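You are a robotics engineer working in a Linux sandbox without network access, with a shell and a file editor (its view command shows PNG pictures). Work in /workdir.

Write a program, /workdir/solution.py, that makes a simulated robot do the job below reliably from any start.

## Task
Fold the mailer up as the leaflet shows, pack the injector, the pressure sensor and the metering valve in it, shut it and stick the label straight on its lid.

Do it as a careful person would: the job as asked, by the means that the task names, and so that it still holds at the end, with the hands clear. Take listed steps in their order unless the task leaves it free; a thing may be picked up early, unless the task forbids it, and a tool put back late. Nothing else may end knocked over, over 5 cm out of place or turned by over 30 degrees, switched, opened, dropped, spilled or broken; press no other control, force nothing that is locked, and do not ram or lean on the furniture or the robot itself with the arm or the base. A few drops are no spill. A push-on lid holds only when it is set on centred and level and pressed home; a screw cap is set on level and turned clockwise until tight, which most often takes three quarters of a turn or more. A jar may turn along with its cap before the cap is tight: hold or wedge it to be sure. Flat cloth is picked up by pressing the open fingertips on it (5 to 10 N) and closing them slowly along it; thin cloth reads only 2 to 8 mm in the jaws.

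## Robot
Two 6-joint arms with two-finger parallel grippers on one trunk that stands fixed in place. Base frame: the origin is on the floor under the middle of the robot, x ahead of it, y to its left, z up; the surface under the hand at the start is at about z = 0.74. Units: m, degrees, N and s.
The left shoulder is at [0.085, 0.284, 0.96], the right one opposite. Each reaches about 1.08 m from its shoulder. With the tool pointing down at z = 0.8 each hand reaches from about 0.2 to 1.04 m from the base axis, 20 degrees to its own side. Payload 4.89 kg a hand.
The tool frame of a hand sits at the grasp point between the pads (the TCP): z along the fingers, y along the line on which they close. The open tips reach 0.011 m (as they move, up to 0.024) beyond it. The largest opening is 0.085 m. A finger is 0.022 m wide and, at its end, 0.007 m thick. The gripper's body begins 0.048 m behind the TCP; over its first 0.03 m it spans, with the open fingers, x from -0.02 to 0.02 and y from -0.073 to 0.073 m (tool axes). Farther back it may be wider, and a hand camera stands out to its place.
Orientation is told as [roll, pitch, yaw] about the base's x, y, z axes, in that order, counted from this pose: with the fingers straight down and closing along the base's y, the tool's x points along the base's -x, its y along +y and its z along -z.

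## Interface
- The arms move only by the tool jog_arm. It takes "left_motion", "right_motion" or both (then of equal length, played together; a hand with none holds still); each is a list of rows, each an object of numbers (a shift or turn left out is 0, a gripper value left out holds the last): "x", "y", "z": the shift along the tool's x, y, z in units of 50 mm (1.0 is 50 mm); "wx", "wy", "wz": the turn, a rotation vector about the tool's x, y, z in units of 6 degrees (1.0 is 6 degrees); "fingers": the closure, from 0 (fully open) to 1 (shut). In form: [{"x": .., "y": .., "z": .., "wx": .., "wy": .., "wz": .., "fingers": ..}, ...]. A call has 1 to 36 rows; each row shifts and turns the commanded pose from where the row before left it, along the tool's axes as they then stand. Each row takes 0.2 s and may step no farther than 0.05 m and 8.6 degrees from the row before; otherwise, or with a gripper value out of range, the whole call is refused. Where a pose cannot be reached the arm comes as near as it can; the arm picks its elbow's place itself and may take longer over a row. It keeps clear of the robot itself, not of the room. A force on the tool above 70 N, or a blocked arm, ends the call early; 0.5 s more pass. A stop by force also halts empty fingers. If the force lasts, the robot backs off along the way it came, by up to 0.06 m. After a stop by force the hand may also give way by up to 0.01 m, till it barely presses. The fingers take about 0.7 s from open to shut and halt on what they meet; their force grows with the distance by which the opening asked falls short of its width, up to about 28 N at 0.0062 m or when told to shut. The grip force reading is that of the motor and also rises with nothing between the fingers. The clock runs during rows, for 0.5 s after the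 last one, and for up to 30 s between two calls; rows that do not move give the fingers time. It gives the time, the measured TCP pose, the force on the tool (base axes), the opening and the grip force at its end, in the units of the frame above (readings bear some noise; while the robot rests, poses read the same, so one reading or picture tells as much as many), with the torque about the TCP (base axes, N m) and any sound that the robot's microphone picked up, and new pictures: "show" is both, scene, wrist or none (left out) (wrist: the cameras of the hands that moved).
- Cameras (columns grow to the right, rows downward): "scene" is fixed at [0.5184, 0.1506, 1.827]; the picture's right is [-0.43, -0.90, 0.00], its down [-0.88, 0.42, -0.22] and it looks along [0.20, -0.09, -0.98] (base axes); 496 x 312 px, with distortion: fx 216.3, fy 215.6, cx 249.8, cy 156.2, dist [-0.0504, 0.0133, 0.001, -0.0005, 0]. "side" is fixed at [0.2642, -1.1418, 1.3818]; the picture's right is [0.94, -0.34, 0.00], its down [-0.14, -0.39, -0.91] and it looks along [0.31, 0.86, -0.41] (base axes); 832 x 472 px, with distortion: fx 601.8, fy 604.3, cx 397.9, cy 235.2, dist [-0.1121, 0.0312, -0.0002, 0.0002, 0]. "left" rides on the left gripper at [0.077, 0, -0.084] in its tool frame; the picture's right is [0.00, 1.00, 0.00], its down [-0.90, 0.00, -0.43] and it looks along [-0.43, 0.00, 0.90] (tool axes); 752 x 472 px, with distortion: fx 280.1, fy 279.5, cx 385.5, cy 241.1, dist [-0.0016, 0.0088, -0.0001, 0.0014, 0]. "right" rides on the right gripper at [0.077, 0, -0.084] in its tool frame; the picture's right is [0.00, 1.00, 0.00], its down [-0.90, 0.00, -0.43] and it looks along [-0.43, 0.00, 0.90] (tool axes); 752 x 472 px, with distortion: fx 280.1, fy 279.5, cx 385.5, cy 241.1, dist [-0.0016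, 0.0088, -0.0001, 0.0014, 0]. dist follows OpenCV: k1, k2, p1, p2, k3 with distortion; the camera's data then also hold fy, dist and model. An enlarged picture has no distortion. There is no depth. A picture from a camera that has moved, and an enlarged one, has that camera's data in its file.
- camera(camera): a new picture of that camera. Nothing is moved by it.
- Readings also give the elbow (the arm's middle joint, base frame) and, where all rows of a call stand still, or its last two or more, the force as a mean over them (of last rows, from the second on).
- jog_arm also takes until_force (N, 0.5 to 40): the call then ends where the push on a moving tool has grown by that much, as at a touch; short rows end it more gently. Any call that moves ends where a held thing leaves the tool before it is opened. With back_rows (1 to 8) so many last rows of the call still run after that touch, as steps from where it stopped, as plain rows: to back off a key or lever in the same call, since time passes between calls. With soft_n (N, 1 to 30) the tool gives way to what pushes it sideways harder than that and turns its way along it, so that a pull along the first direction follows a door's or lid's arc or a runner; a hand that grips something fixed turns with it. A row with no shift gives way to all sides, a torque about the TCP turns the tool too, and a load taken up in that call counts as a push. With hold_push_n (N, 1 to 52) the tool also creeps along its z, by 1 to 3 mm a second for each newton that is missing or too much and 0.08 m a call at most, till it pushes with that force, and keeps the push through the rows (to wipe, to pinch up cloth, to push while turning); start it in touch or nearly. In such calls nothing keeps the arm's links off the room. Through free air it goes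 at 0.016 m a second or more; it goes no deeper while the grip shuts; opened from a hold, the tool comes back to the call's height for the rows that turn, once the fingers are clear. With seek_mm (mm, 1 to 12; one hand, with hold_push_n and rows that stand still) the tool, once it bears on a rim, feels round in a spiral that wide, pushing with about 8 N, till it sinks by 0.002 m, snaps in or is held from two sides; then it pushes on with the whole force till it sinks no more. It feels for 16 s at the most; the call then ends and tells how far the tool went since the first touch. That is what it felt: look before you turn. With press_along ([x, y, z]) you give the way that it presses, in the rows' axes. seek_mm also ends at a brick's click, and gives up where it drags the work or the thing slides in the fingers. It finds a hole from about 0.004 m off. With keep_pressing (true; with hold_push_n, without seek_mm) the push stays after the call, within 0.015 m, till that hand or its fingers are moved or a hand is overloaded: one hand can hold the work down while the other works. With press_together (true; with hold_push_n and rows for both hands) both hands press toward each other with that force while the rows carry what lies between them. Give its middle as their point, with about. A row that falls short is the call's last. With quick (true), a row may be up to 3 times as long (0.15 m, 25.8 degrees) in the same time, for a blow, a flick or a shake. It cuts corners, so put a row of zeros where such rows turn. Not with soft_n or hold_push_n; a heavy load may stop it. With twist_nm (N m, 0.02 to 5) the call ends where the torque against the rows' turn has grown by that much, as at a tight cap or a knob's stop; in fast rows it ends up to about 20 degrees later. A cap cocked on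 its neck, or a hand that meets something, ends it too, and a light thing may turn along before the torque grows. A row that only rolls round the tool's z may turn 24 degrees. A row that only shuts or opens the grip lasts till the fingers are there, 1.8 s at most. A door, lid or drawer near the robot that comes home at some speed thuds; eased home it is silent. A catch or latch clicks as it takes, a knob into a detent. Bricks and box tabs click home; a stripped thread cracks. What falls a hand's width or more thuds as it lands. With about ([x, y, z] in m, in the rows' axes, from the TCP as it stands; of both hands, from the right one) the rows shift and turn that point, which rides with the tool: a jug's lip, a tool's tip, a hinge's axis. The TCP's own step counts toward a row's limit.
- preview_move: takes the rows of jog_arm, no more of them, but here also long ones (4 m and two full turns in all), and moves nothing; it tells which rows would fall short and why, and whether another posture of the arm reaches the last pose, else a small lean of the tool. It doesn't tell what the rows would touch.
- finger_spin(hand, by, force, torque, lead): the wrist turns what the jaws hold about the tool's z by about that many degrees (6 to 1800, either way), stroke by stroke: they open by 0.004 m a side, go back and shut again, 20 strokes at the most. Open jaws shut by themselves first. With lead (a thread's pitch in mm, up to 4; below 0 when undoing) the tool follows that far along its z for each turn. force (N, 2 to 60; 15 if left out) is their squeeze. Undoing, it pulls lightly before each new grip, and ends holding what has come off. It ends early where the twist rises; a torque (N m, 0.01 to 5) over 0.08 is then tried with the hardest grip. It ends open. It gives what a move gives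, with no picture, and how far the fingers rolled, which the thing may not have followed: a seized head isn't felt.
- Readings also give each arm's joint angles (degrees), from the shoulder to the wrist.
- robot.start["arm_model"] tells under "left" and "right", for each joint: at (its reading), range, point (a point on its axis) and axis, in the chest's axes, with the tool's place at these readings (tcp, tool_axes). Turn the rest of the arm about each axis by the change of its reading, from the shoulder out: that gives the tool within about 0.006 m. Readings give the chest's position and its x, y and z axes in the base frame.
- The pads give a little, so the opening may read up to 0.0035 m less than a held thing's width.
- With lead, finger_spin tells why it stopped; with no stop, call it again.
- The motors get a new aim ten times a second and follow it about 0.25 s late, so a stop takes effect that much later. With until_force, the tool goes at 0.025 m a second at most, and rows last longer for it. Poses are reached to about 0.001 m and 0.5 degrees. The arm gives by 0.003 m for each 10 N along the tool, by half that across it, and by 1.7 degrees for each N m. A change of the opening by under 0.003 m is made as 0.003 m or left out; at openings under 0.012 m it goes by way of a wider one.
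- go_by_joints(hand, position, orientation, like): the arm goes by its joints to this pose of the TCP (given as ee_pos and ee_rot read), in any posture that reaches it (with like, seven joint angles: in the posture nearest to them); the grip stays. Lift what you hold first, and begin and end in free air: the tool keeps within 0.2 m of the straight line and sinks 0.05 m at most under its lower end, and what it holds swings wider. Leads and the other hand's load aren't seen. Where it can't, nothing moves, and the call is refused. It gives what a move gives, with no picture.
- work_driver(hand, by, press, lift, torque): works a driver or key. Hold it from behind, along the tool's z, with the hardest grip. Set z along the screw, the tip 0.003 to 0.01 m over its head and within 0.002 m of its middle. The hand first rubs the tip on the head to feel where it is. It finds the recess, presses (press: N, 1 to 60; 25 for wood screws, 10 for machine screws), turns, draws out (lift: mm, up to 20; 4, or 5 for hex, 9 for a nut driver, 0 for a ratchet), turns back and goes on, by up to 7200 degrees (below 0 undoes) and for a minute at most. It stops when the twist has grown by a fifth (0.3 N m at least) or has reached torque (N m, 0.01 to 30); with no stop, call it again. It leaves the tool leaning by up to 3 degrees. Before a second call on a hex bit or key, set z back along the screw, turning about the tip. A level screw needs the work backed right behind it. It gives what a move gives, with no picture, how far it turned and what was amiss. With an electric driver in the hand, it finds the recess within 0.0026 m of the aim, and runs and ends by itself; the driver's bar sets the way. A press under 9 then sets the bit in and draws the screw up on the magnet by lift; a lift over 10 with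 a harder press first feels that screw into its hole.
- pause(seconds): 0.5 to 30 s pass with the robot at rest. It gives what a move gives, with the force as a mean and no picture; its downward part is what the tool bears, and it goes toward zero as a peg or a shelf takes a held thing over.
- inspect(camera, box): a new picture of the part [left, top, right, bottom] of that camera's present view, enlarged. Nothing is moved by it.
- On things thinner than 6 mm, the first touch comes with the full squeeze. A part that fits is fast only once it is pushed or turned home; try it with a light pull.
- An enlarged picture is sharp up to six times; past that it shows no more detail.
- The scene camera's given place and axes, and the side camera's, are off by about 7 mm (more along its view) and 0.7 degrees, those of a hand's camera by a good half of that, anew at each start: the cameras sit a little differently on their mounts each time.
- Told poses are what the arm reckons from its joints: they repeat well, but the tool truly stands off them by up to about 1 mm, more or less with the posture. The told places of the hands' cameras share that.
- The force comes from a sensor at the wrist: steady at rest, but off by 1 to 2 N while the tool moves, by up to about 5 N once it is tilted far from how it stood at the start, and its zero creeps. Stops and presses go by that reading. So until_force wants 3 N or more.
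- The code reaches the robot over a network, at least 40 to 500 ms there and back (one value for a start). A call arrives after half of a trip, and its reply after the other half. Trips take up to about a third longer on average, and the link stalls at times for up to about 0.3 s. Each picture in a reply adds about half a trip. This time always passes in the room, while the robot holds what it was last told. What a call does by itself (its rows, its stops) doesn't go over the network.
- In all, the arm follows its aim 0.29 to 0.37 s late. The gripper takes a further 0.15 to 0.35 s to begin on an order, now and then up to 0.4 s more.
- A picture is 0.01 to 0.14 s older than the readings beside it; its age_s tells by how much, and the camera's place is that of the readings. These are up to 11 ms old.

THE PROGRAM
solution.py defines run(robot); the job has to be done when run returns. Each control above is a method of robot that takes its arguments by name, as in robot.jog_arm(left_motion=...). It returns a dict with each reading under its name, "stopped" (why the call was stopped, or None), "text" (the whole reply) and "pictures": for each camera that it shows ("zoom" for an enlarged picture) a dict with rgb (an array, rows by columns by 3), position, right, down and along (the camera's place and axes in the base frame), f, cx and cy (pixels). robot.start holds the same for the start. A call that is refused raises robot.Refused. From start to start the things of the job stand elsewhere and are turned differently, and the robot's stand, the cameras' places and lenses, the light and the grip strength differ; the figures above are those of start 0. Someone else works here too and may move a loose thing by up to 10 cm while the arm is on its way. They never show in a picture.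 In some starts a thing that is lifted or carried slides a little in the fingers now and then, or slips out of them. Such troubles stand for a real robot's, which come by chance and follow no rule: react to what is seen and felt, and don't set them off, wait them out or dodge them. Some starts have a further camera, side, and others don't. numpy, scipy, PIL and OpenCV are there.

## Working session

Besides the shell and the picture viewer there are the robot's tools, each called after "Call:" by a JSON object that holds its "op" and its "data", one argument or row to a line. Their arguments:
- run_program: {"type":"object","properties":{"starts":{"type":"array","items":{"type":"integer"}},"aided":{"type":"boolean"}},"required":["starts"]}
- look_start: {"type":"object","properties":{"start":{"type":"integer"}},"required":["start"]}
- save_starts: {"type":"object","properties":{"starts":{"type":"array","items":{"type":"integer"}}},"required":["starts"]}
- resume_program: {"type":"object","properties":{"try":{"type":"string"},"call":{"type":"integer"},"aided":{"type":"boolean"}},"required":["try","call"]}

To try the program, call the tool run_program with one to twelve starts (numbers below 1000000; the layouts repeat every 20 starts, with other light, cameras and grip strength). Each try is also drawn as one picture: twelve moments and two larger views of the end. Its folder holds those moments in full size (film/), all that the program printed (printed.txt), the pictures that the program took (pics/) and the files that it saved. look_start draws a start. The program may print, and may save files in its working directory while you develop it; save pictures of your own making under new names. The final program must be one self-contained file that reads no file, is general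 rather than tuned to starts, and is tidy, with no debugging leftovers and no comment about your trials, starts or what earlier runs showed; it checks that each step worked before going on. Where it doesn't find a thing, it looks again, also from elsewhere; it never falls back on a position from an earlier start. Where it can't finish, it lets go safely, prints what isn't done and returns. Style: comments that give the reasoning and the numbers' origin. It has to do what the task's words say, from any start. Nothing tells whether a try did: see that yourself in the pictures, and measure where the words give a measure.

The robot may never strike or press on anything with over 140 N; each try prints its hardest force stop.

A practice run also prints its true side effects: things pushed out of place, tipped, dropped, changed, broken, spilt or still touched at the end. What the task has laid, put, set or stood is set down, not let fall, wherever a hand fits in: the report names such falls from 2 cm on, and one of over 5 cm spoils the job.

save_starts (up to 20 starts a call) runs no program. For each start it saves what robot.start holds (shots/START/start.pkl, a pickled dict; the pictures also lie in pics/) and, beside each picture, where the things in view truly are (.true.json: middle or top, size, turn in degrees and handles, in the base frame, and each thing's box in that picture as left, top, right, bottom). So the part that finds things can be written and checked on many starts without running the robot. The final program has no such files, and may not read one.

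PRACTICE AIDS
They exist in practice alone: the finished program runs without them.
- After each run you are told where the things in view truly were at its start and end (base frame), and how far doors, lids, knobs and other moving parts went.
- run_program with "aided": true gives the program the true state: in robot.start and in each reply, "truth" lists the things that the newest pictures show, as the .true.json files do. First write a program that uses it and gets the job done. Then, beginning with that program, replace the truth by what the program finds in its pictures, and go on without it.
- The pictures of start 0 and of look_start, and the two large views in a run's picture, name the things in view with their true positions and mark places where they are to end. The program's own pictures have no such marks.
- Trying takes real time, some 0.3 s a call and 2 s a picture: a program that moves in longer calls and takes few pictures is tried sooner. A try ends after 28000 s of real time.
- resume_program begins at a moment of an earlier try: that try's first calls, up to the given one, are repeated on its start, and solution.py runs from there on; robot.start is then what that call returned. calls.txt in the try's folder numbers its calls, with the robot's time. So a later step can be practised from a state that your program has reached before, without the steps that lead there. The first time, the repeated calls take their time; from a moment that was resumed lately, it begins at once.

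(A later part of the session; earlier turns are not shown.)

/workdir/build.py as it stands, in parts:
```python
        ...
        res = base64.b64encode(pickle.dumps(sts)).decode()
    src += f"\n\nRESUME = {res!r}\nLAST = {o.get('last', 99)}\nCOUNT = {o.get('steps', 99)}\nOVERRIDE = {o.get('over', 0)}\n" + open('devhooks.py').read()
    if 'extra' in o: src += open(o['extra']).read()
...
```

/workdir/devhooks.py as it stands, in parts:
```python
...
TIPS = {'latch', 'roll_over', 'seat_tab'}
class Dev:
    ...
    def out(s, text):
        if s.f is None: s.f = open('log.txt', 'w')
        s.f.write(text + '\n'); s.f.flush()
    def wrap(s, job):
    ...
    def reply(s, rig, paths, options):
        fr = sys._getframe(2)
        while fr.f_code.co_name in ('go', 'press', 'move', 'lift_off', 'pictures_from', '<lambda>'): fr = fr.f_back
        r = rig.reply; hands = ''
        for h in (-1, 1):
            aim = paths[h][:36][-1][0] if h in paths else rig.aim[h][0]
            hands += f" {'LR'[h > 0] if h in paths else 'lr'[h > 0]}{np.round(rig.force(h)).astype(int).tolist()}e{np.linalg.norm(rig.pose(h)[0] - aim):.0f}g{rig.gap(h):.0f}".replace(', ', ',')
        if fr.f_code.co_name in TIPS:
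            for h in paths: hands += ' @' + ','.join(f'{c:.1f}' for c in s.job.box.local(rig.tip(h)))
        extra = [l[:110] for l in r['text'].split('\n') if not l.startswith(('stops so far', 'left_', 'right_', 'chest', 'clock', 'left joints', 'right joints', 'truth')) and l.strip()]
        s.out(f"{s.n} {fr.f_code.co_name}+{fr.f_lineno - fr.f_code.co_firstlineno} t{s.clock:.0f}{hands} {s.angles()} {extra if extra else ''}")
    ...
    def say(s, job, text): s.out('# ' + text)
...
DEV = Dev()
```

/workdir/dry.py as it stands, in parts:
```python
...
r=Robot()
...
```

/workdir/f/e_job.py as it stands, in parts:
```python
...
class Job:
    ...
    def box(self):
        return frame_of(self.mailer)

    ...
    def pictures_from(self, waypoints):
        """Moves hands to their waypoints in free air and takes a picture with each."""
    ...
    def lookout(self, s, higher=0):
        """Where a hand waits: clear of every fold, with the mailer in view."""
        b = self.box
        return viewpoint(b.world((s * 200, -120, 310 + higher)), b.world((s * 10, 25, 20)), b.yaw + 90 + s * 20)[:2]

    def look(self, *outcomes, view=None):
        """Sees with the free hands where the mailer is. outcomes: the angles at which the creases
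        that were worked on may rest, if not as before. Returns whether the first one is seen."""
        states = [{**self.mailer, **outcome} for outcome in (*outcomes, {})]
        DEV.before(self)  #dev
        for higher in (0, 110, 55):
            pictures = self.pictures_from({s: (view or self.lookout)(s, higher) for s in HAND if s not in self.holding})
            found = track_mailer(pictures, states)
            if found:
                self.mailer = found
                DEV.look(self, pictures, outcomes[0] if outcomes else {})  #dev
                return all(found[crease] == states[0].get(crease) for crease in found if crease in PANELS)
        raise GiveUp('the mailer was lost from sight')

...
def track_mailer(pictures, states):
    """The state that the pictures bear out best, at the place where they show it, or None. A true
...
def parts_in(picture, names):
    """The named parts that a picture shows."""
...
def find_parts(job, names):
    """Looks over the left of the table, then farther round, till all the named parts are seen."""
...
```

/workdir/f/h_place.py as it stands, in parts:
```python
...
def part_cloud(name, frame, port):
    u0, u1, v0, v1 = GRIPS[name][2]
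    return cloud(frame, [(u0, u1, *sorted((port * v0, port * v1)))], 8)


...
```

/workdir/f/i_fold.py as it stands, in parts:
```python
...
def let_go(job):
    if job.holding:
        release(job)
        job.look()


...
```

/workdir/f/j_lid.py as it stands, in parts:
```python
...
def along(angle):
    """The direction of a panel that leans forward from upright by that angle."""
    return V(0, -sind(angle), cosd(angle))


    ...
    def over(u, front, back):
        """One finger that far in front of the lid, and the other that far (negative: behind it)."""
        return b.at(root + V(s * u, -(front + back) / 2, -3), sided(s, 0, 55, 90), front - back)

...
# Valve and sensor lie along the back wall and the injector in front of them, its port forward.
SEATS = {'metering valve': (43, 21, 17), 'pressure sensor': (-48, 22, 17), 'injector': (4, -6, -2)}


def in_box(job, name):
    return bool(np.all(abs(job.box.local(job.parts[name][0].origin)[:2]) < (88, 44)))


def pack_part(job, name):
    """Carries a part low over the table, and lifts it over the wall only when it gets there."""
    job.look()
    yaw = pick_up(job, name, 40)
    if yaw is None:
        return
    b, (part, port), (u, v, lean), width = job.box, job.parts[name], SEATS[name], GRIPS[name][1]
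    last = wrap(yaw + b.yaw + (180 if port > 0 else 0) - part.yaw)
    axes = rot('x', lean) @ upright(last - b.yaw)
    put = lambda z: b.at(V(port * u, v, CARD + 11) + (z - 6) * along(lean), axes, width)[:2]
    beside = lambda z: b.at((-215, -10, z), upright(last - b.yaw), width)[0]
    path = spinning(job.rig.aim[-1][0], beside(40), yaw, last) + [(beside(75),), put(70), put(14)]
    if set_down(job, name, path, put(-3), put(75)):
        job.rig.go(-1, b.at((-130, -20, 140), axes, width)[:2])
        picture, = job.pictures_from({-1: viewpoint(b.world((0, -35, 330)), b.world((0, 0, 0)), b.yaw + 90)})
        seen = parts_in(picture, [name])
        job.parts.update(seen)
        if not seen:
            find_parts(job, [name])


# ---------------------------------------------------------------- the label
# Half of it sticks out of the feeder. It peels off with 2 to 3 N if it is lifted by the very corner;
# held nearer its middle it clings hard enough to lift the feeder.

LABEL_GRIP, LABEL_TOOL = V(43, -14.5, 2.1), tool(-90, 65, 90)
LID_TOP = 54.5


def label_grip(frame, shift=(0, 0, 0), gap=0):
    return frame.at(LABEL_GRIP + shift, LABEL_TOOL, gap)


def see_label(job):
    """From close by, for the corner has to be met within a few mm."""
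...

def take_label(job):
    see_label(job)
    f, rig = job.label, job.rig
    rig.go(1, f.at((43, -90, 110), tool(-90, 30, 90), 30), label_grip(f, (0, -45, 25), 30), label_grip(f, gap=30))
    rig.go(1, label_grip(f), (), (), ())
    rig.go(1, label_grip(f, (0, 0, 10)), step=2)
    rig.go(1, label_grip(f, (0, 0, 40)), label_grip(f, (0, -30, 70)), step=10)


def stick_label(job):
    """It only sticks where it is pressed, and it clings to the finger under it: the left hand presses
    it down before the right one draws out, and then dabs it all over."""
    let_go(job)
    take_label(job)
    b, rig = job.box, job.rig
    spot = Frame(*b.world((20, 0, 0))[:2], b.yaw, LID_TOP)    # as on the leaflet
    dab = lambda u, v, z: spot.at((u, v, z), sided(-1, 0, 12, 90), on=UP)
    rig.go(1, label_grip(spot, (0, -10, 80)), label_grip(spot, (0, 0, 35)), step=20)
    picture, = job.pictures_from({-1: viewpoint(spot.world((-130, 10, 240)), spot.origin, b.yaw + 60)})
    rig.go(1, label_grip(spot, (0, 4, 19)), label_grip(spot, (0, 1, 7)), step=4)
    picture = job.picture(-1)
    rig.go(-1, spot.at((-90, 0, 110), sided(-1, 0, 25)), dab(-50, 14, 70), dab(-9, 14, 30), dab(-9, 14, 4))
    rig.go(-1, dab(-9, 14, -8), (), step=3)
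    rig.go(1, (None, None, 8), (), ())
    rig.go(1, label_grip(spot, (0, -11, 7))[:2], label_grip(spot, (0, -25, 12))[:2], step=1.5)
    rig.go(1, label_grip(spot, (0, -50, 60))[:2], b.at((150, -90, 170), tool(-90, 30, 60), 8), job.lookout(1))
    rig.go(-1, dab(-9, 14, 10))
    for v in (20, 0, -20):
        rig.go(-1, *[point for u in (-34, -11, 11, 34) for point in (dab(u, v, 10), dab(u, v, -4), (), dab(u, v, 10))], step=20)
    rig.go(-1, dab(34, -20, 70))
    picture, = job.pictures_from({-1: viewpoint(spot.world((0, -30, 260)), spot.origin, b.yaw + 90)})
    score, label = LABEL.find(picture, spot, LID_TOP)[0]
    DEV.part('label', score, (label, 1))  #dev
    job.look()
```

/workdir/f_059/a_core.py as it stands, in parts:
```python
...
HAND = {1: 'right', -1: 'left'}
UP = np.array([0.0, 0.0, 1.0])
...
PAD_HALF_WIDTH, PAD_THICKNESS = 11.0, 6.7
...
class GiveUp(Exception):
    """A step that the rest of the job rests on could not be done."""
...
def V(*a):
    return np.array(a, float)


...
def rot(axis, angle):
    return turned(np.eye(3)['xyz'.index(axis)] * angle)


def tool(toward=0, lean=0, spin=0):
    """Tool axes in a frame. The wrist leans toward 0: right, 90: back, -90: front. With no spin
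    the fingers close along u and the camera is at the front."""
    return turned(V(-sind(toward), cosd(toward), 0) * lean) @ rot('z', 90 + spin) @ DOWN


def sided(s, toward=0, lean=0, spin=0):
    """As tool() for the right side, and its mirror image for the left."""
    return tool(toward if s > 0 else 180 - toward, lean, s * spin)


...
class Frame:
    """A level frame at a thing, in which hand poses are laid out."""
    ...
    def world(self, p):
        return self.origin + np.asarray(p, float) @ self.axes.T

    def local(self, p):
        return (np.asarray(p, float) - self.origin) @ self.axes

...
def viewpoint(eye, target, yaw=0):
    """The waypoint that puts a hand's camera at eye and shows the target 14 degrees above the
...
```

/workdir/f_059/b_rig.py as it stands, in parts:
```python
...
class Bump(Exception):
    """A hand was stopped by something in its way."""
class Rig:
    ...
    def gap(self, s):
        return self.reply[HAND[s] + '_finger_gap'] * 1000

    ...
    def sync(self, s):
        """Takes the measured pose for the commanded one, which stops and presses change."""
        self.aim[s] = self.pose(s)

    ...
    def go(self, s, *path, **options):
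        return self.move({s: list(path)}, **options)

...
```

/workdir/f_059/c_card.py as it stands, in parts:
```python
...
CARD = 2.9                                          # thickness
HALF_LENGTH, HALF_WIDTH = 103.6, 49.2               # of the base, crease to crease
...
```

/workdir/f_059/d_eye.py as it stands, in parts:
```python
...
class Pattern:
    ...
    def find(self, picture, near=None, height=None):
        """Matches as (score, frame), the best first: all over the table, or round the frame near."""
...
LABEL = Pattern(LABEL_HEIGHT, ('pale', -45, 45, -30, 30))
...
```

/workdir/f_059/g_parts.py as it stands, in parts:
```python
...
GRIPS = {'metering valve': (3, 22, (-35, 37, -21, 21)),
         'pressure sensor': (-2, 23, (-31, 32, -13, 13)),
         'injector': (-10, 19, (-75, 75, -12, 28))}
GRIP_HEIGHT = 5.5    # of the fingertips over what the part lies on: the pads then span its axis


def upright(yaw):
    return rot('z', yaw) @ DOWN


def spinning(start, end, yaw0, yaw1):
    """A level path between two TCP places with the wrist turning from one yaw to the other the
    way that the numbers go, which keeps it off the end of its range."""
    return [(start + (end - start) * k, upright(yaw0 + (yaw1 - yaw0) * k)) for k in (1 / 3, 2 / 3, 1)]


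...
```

```bash
cd /workdir && python3 - <<'E'
def sub(path, old, new):
    s=open(path).read(); assert s.count(old)==1,(path,old,s.count(old)); open(path,'w').write(s.replace(old,new))
e='f/e_job.py'
sub(e,"def look(self, *outcomes, view=None):","def look(self, *outcomes, view=None, hands=HAND):")
sub(e,"(s, higher) for s in HAND if s not in self.holding}","(s, higher) for s in hands if s not in self.holding}")

g='f/g_parts.py'
s=open(g).read(); a=s.index("def spinning(")
s=s[:a]+'''def spinning(job, end, yaw):
    """The left hand's path to a TCP place, with the wrist turning to a yaw the way that the numbers
    go, which keeps it off the end of its range."""
    start, axes = job.rig.aim[-1]
    now = math.degrees(math.atan2(-axes[0, 1], axes[1, 1]))
    return [(start + (end - start) * k, upright(now + (yaw - now) * k)) for k in (1 / 3, 2 / 3, 1)]


def gripping(name, place, yaw, height):
    """The hand's pose for a part at a place, with the fingertips that high over the table."""
    along_part, width, _ = GRIPS[name]
    return place.at((along_part, 0, height - place.origin[2]), upright(yaw - place.yaw), width)[:2]


def pick_up(job, name):
    """Lifts a part with the left hand. Returns the wrist's yaw, or None if the part didn't come."""
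    rig, wide = job.rig, GRIPS[name][1] + 22
    at = lambda height: gripping(name, part, yaw, height)
    for _ in range(4):
        part = job.parts[name][0]
        yaw = wrap(part.yaw, 180)
        rig.sync(-1)
        above = at(max(rig.aim[-1][0][2] / 2, 150) - 20)[0]
        rig.go(-1, *spinning(job, above, yaw))
        # A last look from close by, as it may have been moved since it was seen.
        seen = parts_in(job.pictures_from({-1: (*at(76), 60)})[0], [name])
        if not seen:
            rig.go(-1, (above,))
            find_parts(job, [name])
            continue
        job.parts.update(seen)
        part, was = seen[name][0], part
        if np.linalg.norm(part.origin - was.origin) < 12 and abs(wrap(part.yaw - was.yaw)) < 15:
            yaw += wrap(part.yaw - was.yaw)
            break
    else:
        return None
    rig.go(-1, (*at(36), wide))
    if not rig.go(-1, at(GRIP_HEIGHT), step=5, until_force=6):
        rig.go(-1, (None, None, 0), (), (), ())
        if 12 < rig.gap(-1) < 32 and carry(job, [at(CARRY_HEIGHT), ()], step=25):
            return yaw
    find_again(job, name)
    return None


def carry(job, path, **options):
    """Returns whether the part is still in the fingers afterward."""
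    return job.rig.go(-1, *path, carrying=True, **options) != 'lost' and job.rig.gap(-1) > 12


def find_again(job, name):
    """After a miss or a slip."""
    DEV.say(job, f'SLIP or miss {name}')  #dev
    job.rig.go(-1, (None, None, GRIPS[name][1] + 22), (), (job.rig.aim[-1][0] + 120 * UP,))
    find_parts(job, [name])


def set_down(job, name, seat, out):
    """Lowers the held part toward seat till it rests, lets go and draws back to out.
    Returns whether it was still in the fingers when it got there."""
    if not carry(job, [seat], step=3, until_force=3.5):
        return False
    job.rig.go(-1, (None, None, GRIPS[name][1] + 6), ())
    job.rig.go(-1, out, step=15)
    job.rig.sync(-1)
    return True


def put_on_table(job, name, place, yaw, height=CARRY_HEIGHT):
    at = lambda z: gripping(name, place, yaw, z)
    job.rig.go(-1, (V(*job.rig.aim[-1][0][:2], at(height)[0][2]),))
    if carry(job, spinning(job, at(height)[0], yaw) + [at(14)]) and set_down(job, name, at(-2), at(90)):
        job.parts[name] = place, job.parts[name][1]
    else:
        find_again(job, name)


def handle(job, name, deliver):
    """Picks a part up and has deliver(yaw) take it on. Where that is stopped, the part is put back."""
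    yaw = pick_up(job, name)
    if yaw is not None:
        try:
            deliver(yaw)
        except (Bump, GiveUp):
            put_on_table(job, name, job.parts[name][0], yaw, OVER_WALL)


def move_part(job, name, to):
    handle(job, name, lambda yaw: put_on_table(job, name, to, yaw + wrap(to.yaw - job.parts[name][0].yaw)))
'''
s=s.replace('''GRIP_HEIGHT = 5.5    # of the fingertips over what the part lies on: the pads then span its axis
''','''# Heights of the fingertips. At the first the pads span a part's axis. Parts are carried as low as
# they can be, in case one slips: just over the other parts, or over the mailer's wall.
GRIP_HEIGHT, CARRY_HEIGHT, OVER_WALL = 5.5, 40, 72
''')
open(g,'w').write(s)

j='f/j_lid.py'
s=open(j).read(); a=s.index("def in_box(job, name):"); b=s.index("# ---------------------------------------------------------------- the label")
s=s[:a]+'''def in_box(job, name):
    """Whether all of the part lies between the walls, give or take what a picture tells."""
    points = np.pad(part_cloud(name, *job.parts[name]), ((0, 0), (0, 1)))
    return bool(np.all(abs(job.box.local(points)[:, :2]) < (HALF_LENGTH, HALF_WIDTH + 8)))


def pack_part(job, name):
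    (u, v, lean), width, rig = SEATS[name], GRIPS[name][1], job.rig

    def deliver(yaw):
        part, port = job.parts[name]
        turn = wrap(yaw + job.box.yaw + (180 if port > 0 else 0) - part.yaw) - job.box.yaw
        beside = lambda z: job.box.at((-215, -10, z), upright(turn), width)[0]
        put = lambda z: job.box.at(V(port * u, v, CARD + GRIP_HEIGHT) + z * along(lean), rot('x', lean) @ upright(turn), width)[:2]
        held = carry(job, spinning(job, beside(CARRY_HEIGHT), job.box.yaw + turn))
        if held:
            job.look(hands=[1])
            held = carry(job, [(beside(OVER_WALL),), put(OVER_WALL - 6)])
        if held and rig.go(-1, put(12), step=5, until_force=8, carrying=True) == 'touch':
            raise Bump('something is in the way')
        if held and rig.gap(-1) > 12 and set_down(job, name, put(-4), put(75)):
            rig.go(-1, job.box.at((-130, -20, 140), rot('x', lean) @ upright(turn), width)[:2])
            picture, = job.pictures_from({-1: viewpoint(job.box.world((0, -35, 330)), job.box.origin, job.box.yaw + 90)})
            seen = parts_in(picture, [name])
            job.parts.update(seen)
            if not seen:
                find_parts(job, [name])
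        else:
            find_again(job, name)

    job.look()
    handle(job, name, deliver)


'''+s[b:]
a=s.index("def take_label(job):")
s=s[:a]+'''def take_label(job):
    """Where the label clings, it is let go before the feeder tips, which takes 11 N."""
    rig = job.rig
    for outward in (0, 2, 3):
        see_label(job)
        at = lambda v, z, gap=0: label_grip(job.label, (outward, v, z), gap)
        rig.go(1, job.label.at((43, -90, 110), tool(-90, 30, 90), 30), at(-45, 25, 30), at(0, 0, 30))
        rig.go(1, at(0, 0), (), (), ())
        if not rig.go(1, at(0, 24), step=2, until_force=9):
            rig.go(1, at(0, 40), at(-30, 70), step=10)
            return
        rig.go(1, at(0, 0), at(0, 0, 12), (), at(-30, 0, 12), step=3)
        rig.go(1, at(-45, 25, 30), at(-60, 90, 30))
    raise GiveUp('the label would not peel off')


def label_spot(job):
    """Right of the lid's middle, as on the leaflet."""
    return Frame(*job.box.world((20, 0, 0))[:2], job.box.yaw, LID_TOP)


def lay_label(job):
    """Lays the held label loosely on the lid, and anew till it is seen to lie straight, as it may
    have turned in the fingers. Returns the frame for the right hand's grip, or None if that is empty."""
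    rig, shift, turn = job.rig, np.zeros(3), 0.0
    for _ in range(4):
        spot = label_spot(job)
        grip = Frame(*spot.world(shift)[:2], spot.yaw + turn, LID_TOP)
        rig.go(1, label_grip(grip, (0, -10, 80)), label_grip(grip, (0, 0, 35)), step=20)
        rig.go(1, label_grip(grip, (0, 4, 19)), label_grip(grip, (0, 1, 7)), step=4)
        picture, = job.pictures_from({-1: viewpoint(spot.world((-130, 10, 240)), spot.origin, spot.yaw + 60)})
        job.mailer = track_mailer([picture], [job.mailer]) or job.mailer
        score, label = LABEL.find(picture, spot, LID_TOP + 4)[0]
        DEV.part('label', score, (label, 1))  #dev
        spot, planned = label_spot(job), spot
        if score > 0.5:
            if np.linalg.norm(spot.local(label.origin)[:2]) < 7 and abs(wrap(label.yaw - spot.yaw)) < 2.5:
                return grip
            shift, turn = label.local(grip.origin), wrap(grip.yaw - label.yaw)
        rig.go(1, label_grip(grip, (0, 0, 35)), step=8)
        if score <= 0.5 and np.linalg.norm(spot.origin - planned.origin) < 10:
            rig.go(1, label_grip(grip, (0, -40, 110)))
            return None
    raise GiveUp('the label would not lie straight')


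def stick_label(job):
    """It only sticks where it is pressed, and it clings to the finger under it: the left hand presses
    it down before the right one draws out, and then dabs it all over."""
    let_go(job)
    for _ in range(3):
        take_label(job)
        grip = lay_label(job)
        if grip:
            break
    else:
        raise GiveUp('the label did not come with the hand')
    rig, spot = job.rig, label_spot(job)
    dab = lambda u, v, z: spot.at((u + PAD_HALF_WIDTH, v, z), sided(-1, 0, 12, 90), on=UP)
    rig.go(-1, spot.at((-90, 0, 110), sided(-1, 0, 25)), dab(-60, 14, 70), dab(-20, 14, 30), dab(-20, 14, 4))
    rig.go(-1, dab(-20, 14, -8), (), step=3)
    rig.go(1, (None, None, 8), (), ())
    rig.go(1, label_grip(grip, (0, -11, 7))[:2], label_grip(grip, (0, -25, 12))[:2], step=1.5)
    rig.go(1, label_grip(grip, (0, -50, 60))[:2], job.box.at((150, -90, 170), tool(-90, 30, 60), 8), job.lookout(1))
    rig.go(-1, dab(-20, 14, 10))
    for v in (20, 0, -20):
        rig.go(-1, *[point for u in range(-36, 37, 18) for point in (dab(u, v, 10), dab(u, v, -4), (), dab(u, v, 10))], step=20)
    rig.go(-1, dab(36, -20, 70))
    picture, = job.pictures_from({-1: viewpoint(spot.world((0, -30, 260)), spot.origin, spot.yaw + 90)})
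    job.mailer = track_mailer([picture], [job.mailer]) or job.mailer
    score, label = LABEL.find(picture, label_spot(job), LID_TOP)[0]
    DEV.part('label', score, (label, 1))  #dev
    if score < 0.7 or abs(wrap(label.yaw - job.box.yaw)) > 5:
        raise GiveUp('it does not lie straight on the lid')
'''
open(j,'w').write(s)
E
cat dry.py | head -60; cat clear.py | head -30
```

```text
"""dry run of solution.py against a perfect dummy robot (no vision) to catch slips of the pen"""
import numpy as np, pickle, os
from scipy.spatial.transform import Rotation as Rot
os.makedirs('/tmp/dry',exist_ok=True); G={}; exec(open('solution.py').read(),G); os.chdir('/tmp/dry'); globals().update({k:G[k] for k in 'Frame V DOWN rot'.split()})
class Refused(Exception): pass
class Robot:
    Refused=Refused
    def __init__(s):
        s.start=pickle.load(open('/workdir/shots/14/start.pkl','rb')); s.P={h:(V(*s.start[h+'_ee_pos']),DOWN.copy()) for h in('left','right')}; s.g={'left':.085,'right':.085}; s.t=0; s.trace=[]
    def reply(s,stop=None):
        r=dict(stopped=stop,text='',clock=s.t)
        for h,(p,R) in s.P.items(): r.update({h+'_ee_pos':p.tolist(),h+'_ee_rot':Rot.from_matrix(R@DOWN.T).as_euler('xyz',degrees=True).tolist(),h+'_contact_force':[0,0,0],h+'_ft_torque':[0,0,0],h+'_finger_gap':s.g[h]})
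        return r
    def jog_arm(s,left_motion=None,right_motion=None,**kw):
        if left_motion and right_motion: assert len(left_motion)==len(right_motion)
        for h,rows in(('left',left_motion),('right',right_motion)):
            for w in rows or []:
                p,R=s.P[h]; d=V(w['x'],w['y'],w['z'])*.05; a=V(w['wx'],w['wy'],w['wz'])*6; assert np.linalg.norm(d)<=.05 and np.linalg.norm(a)<=8.6
                s.P[h]=(p+R@d,R@Rot.from_rotvec(a,degrees=True).as_matrix())
                if 'fingers' in w: s.g[h]=max(.085*(1-w['fingers']),.02 if s.fat else 0)
                s.trace.append((G['DEV'].n+1,h,*s.P[h]))
        s.t+=.2*len(left_motion or right_motion)+.7
        return s.reply()
    fat=0
    def camera(s,camera): return {**s.reply(),'pictures':s.start['pictures']}
import sys
E0,Y0=[float(a) for a in sys.argv[1:3]] or (500,-50)
def survey(job):
    job.mailer=dict(x=E0+15,y=Y0,yaw=-90); job.edge=E0; job.left_end=570; job.leaflet=Frame(E0+450,0,-90); job.label=Frame(E0+200,-400,-100,75.7); job.parts={n:(Frame(E0+100+80*i,350,-80),1) for i,n in enumerate(G['GRIPS'])}
G['STEPS'][0]=('survey',survey); G['STEPS'][1]=('x',lambda j:j.look()); G['track_mailer']=lambda p,s,f,*a:{**s,**f}
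r=Robot()
def parts_in(pic,names):
    job=sys._getframe(1).f_locals['job']; r.fat=sys._getframe(1).f_code.co_name=='pick_up'
    return {n:((job.box,1) if sys._getframe(1).f_code.co_name=='pack_part' else job.parts[n]) for n in names}
G['parts_in']=parts_in; G['see_label']=lambda job:None
G['run'](r); print('time',r.t,'calls',G['DEV'].n,'pics',len(G['DEV'].pics)); pickle.dump(r.trace,open('/tmp/dry/trace.pkl','wb'))
"""IK along the dry-run trace: reach, arm-to-arm and arm-to-table clearance for each call"""
import pickle, sys, numpy as np, kin, re
def caps(h,q):
    p,R,pts,ax=kin.fk(h,q); z=R[:,2]
    sh,el,w1,w2,w3=pts[1:]; a=ax[1]*(1 if h=='right' else 1)
    el2=el+a*((w1-el)@a); fl=p-z*0.145
    return [('upper',sh,el,.06),('fore',el2,w1,.045),('w1',w1,w2,.04),('w2',w2,w3,.04),('w3',w3-z*.0,fl,.04),('hand',fl,p-z*.1,.038),('cam',p+R@[.079,0,-.095],p+R@[.03,0,-.1],.016),('knuck',p+R@[0,.045,-.065],p+R@[0,-.045,-.065],.02)]
T=np.linspace(0,1,9)[:,None]
def dist(A,B):
    best=(9,'')
    for n,a,b,r in A:
        P=a+(b-a)*T
        for m,c,d,s in B:
            t=np.clip((P-c)@(d-c)/((d-c)@(d-c)+1e-12),0,1)[:,None]; e=np.linalg.norm(P-c-t*(d-c),axis=1).min()-r-s
            if e<best[0]: best=(e,n+'/'+m)
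    return best
if __name__=='__main__':
    tr=pickle.load(open('/tmp/dry/trace.pkl','rb')); names={int(l.split()[0]):l.split()[1] for l in open('/tmp/dry/log.txt') if l[0].isdigit()}
    edge=float(sys.argv[1])/1000; lim=float(sys.argv[2]) if len(sys.argv)>2 else 60
    q={h:kin.ik(h,np.array(p),kin.DOWN)[0] for h,p in (('left',(.69,.39,1)),('right',(.53,-.17,1.05)))}; C={h:caps(h,q[h]) for h in q}
    import itertools
    for n,g in itertools.groupby(tr,lambda t:t[0]):
        g=list(g); L=[t for t in g if t[1]=='left']; Rr=[t for t in g if t[1]=='right']; rows=list(itertools.zip_longest(L,Rr)); worst=(9,'',0); err=0; tab=(9,''); xm=9; ds=[]; jump=0
        for i,row in enumerate(rows):
            for t in row:
                if t:
                    h=t[1]; q1,e=kin.ik(h,t[2],t[3],q[h],25); jump=max(jump,abs(q1-q[h]).max()); q[h]=q1; err=max(err,e); C[h]=caps(h,q[h])
                    for nm,a,b,r in C[h][1:5]:
                        P=a+(b-a)*T; d=(np.hypot(np.maximum(edge-P[:,0],0),np.maximum(P[:,2]-.74,0))-r).min(); tab=min(tab,(d,nm)); xm=min(xm,np.hypot(np.maximum(P[:,0]-.17,0),np.maximum(P[:,2]-.797,0)).min())
            d=dist(C['left'],C['right']); ds.append(round(d[0]*1000)); worst=min(worst,(*d,i+1))
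```

```bash
cd /workdir && python3 - <<'E'
def sub(path, old, new):
    s=open(path).read(); assert s.count(old)==1,(path,old,s.count(old)); open(path,'w').write(s.replace(old,new))
g='f/g_parts.py'
sub(g,"(along_part, 0, height - place.origin[2])","(along_part, 0, height)")
sub(g,"5.5, 40, 72","5.5, 40, 78")
sub(g,'''        except (Bump, GiveUp):
            put_on_table''','''        except (Bump, GiveUp):
            if job.rig.gap(-1) < 12 or job.rig.reply['left_grip_force'] < 8:
                raise
            put_on_table''')
j='f/j_lid.py'
sub(j,"(43, 21, 17)","(43, 23, 17)"); sub(j,"(-48, 22, 17)","(-48, 24, 17)"); sub(j,"put(OVER_WALL - 6)","put(OVER_WALL - 8)")
sub('devhooks.py',"        if fr.f_code.co_name in TIPS:","        if fr.f_code.co_name == 'carry': hands += f\" grip {r['left_grip_force']}\"\n        if fr.f_code.co_name in TIPS:")
sub('dry.py',"lambda p,s,f,*a:{**s,**f}","lambda p,s:s[0]")
sub('dry.py',"h+'_finger_gap':s.g[h]}","h+'_finger_gap':s.g[h],h+'_grip_force':20}")
sub('dry.py',"stopped=stop,text=''","stopped=stop,text='click'")
sub('dry.py',"=='pack_part'","=='deliver'")
sub('dry.py',"G['see_label']=lambda job:None","G['see_label']=lambda job:None; G['LABEL'].find=lambda p,near,h:[(1,near)]")
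E
python3 build.py && python3 dry.py 500 -50 && python3 clear.py 500 25 | cut -c1-150
```

```text
1693 lines
Done.
time 454.9000000000001 calls 261 pics 50
83 latch+8 arms 21 hand/cam row 6/11 err 0 table 133 w2 plate 315 jump 1 
253 stick_label+16 arms 44 knuck/knuck row 1/18 err 0 table 126 w2 plate 83 jump 0 
```

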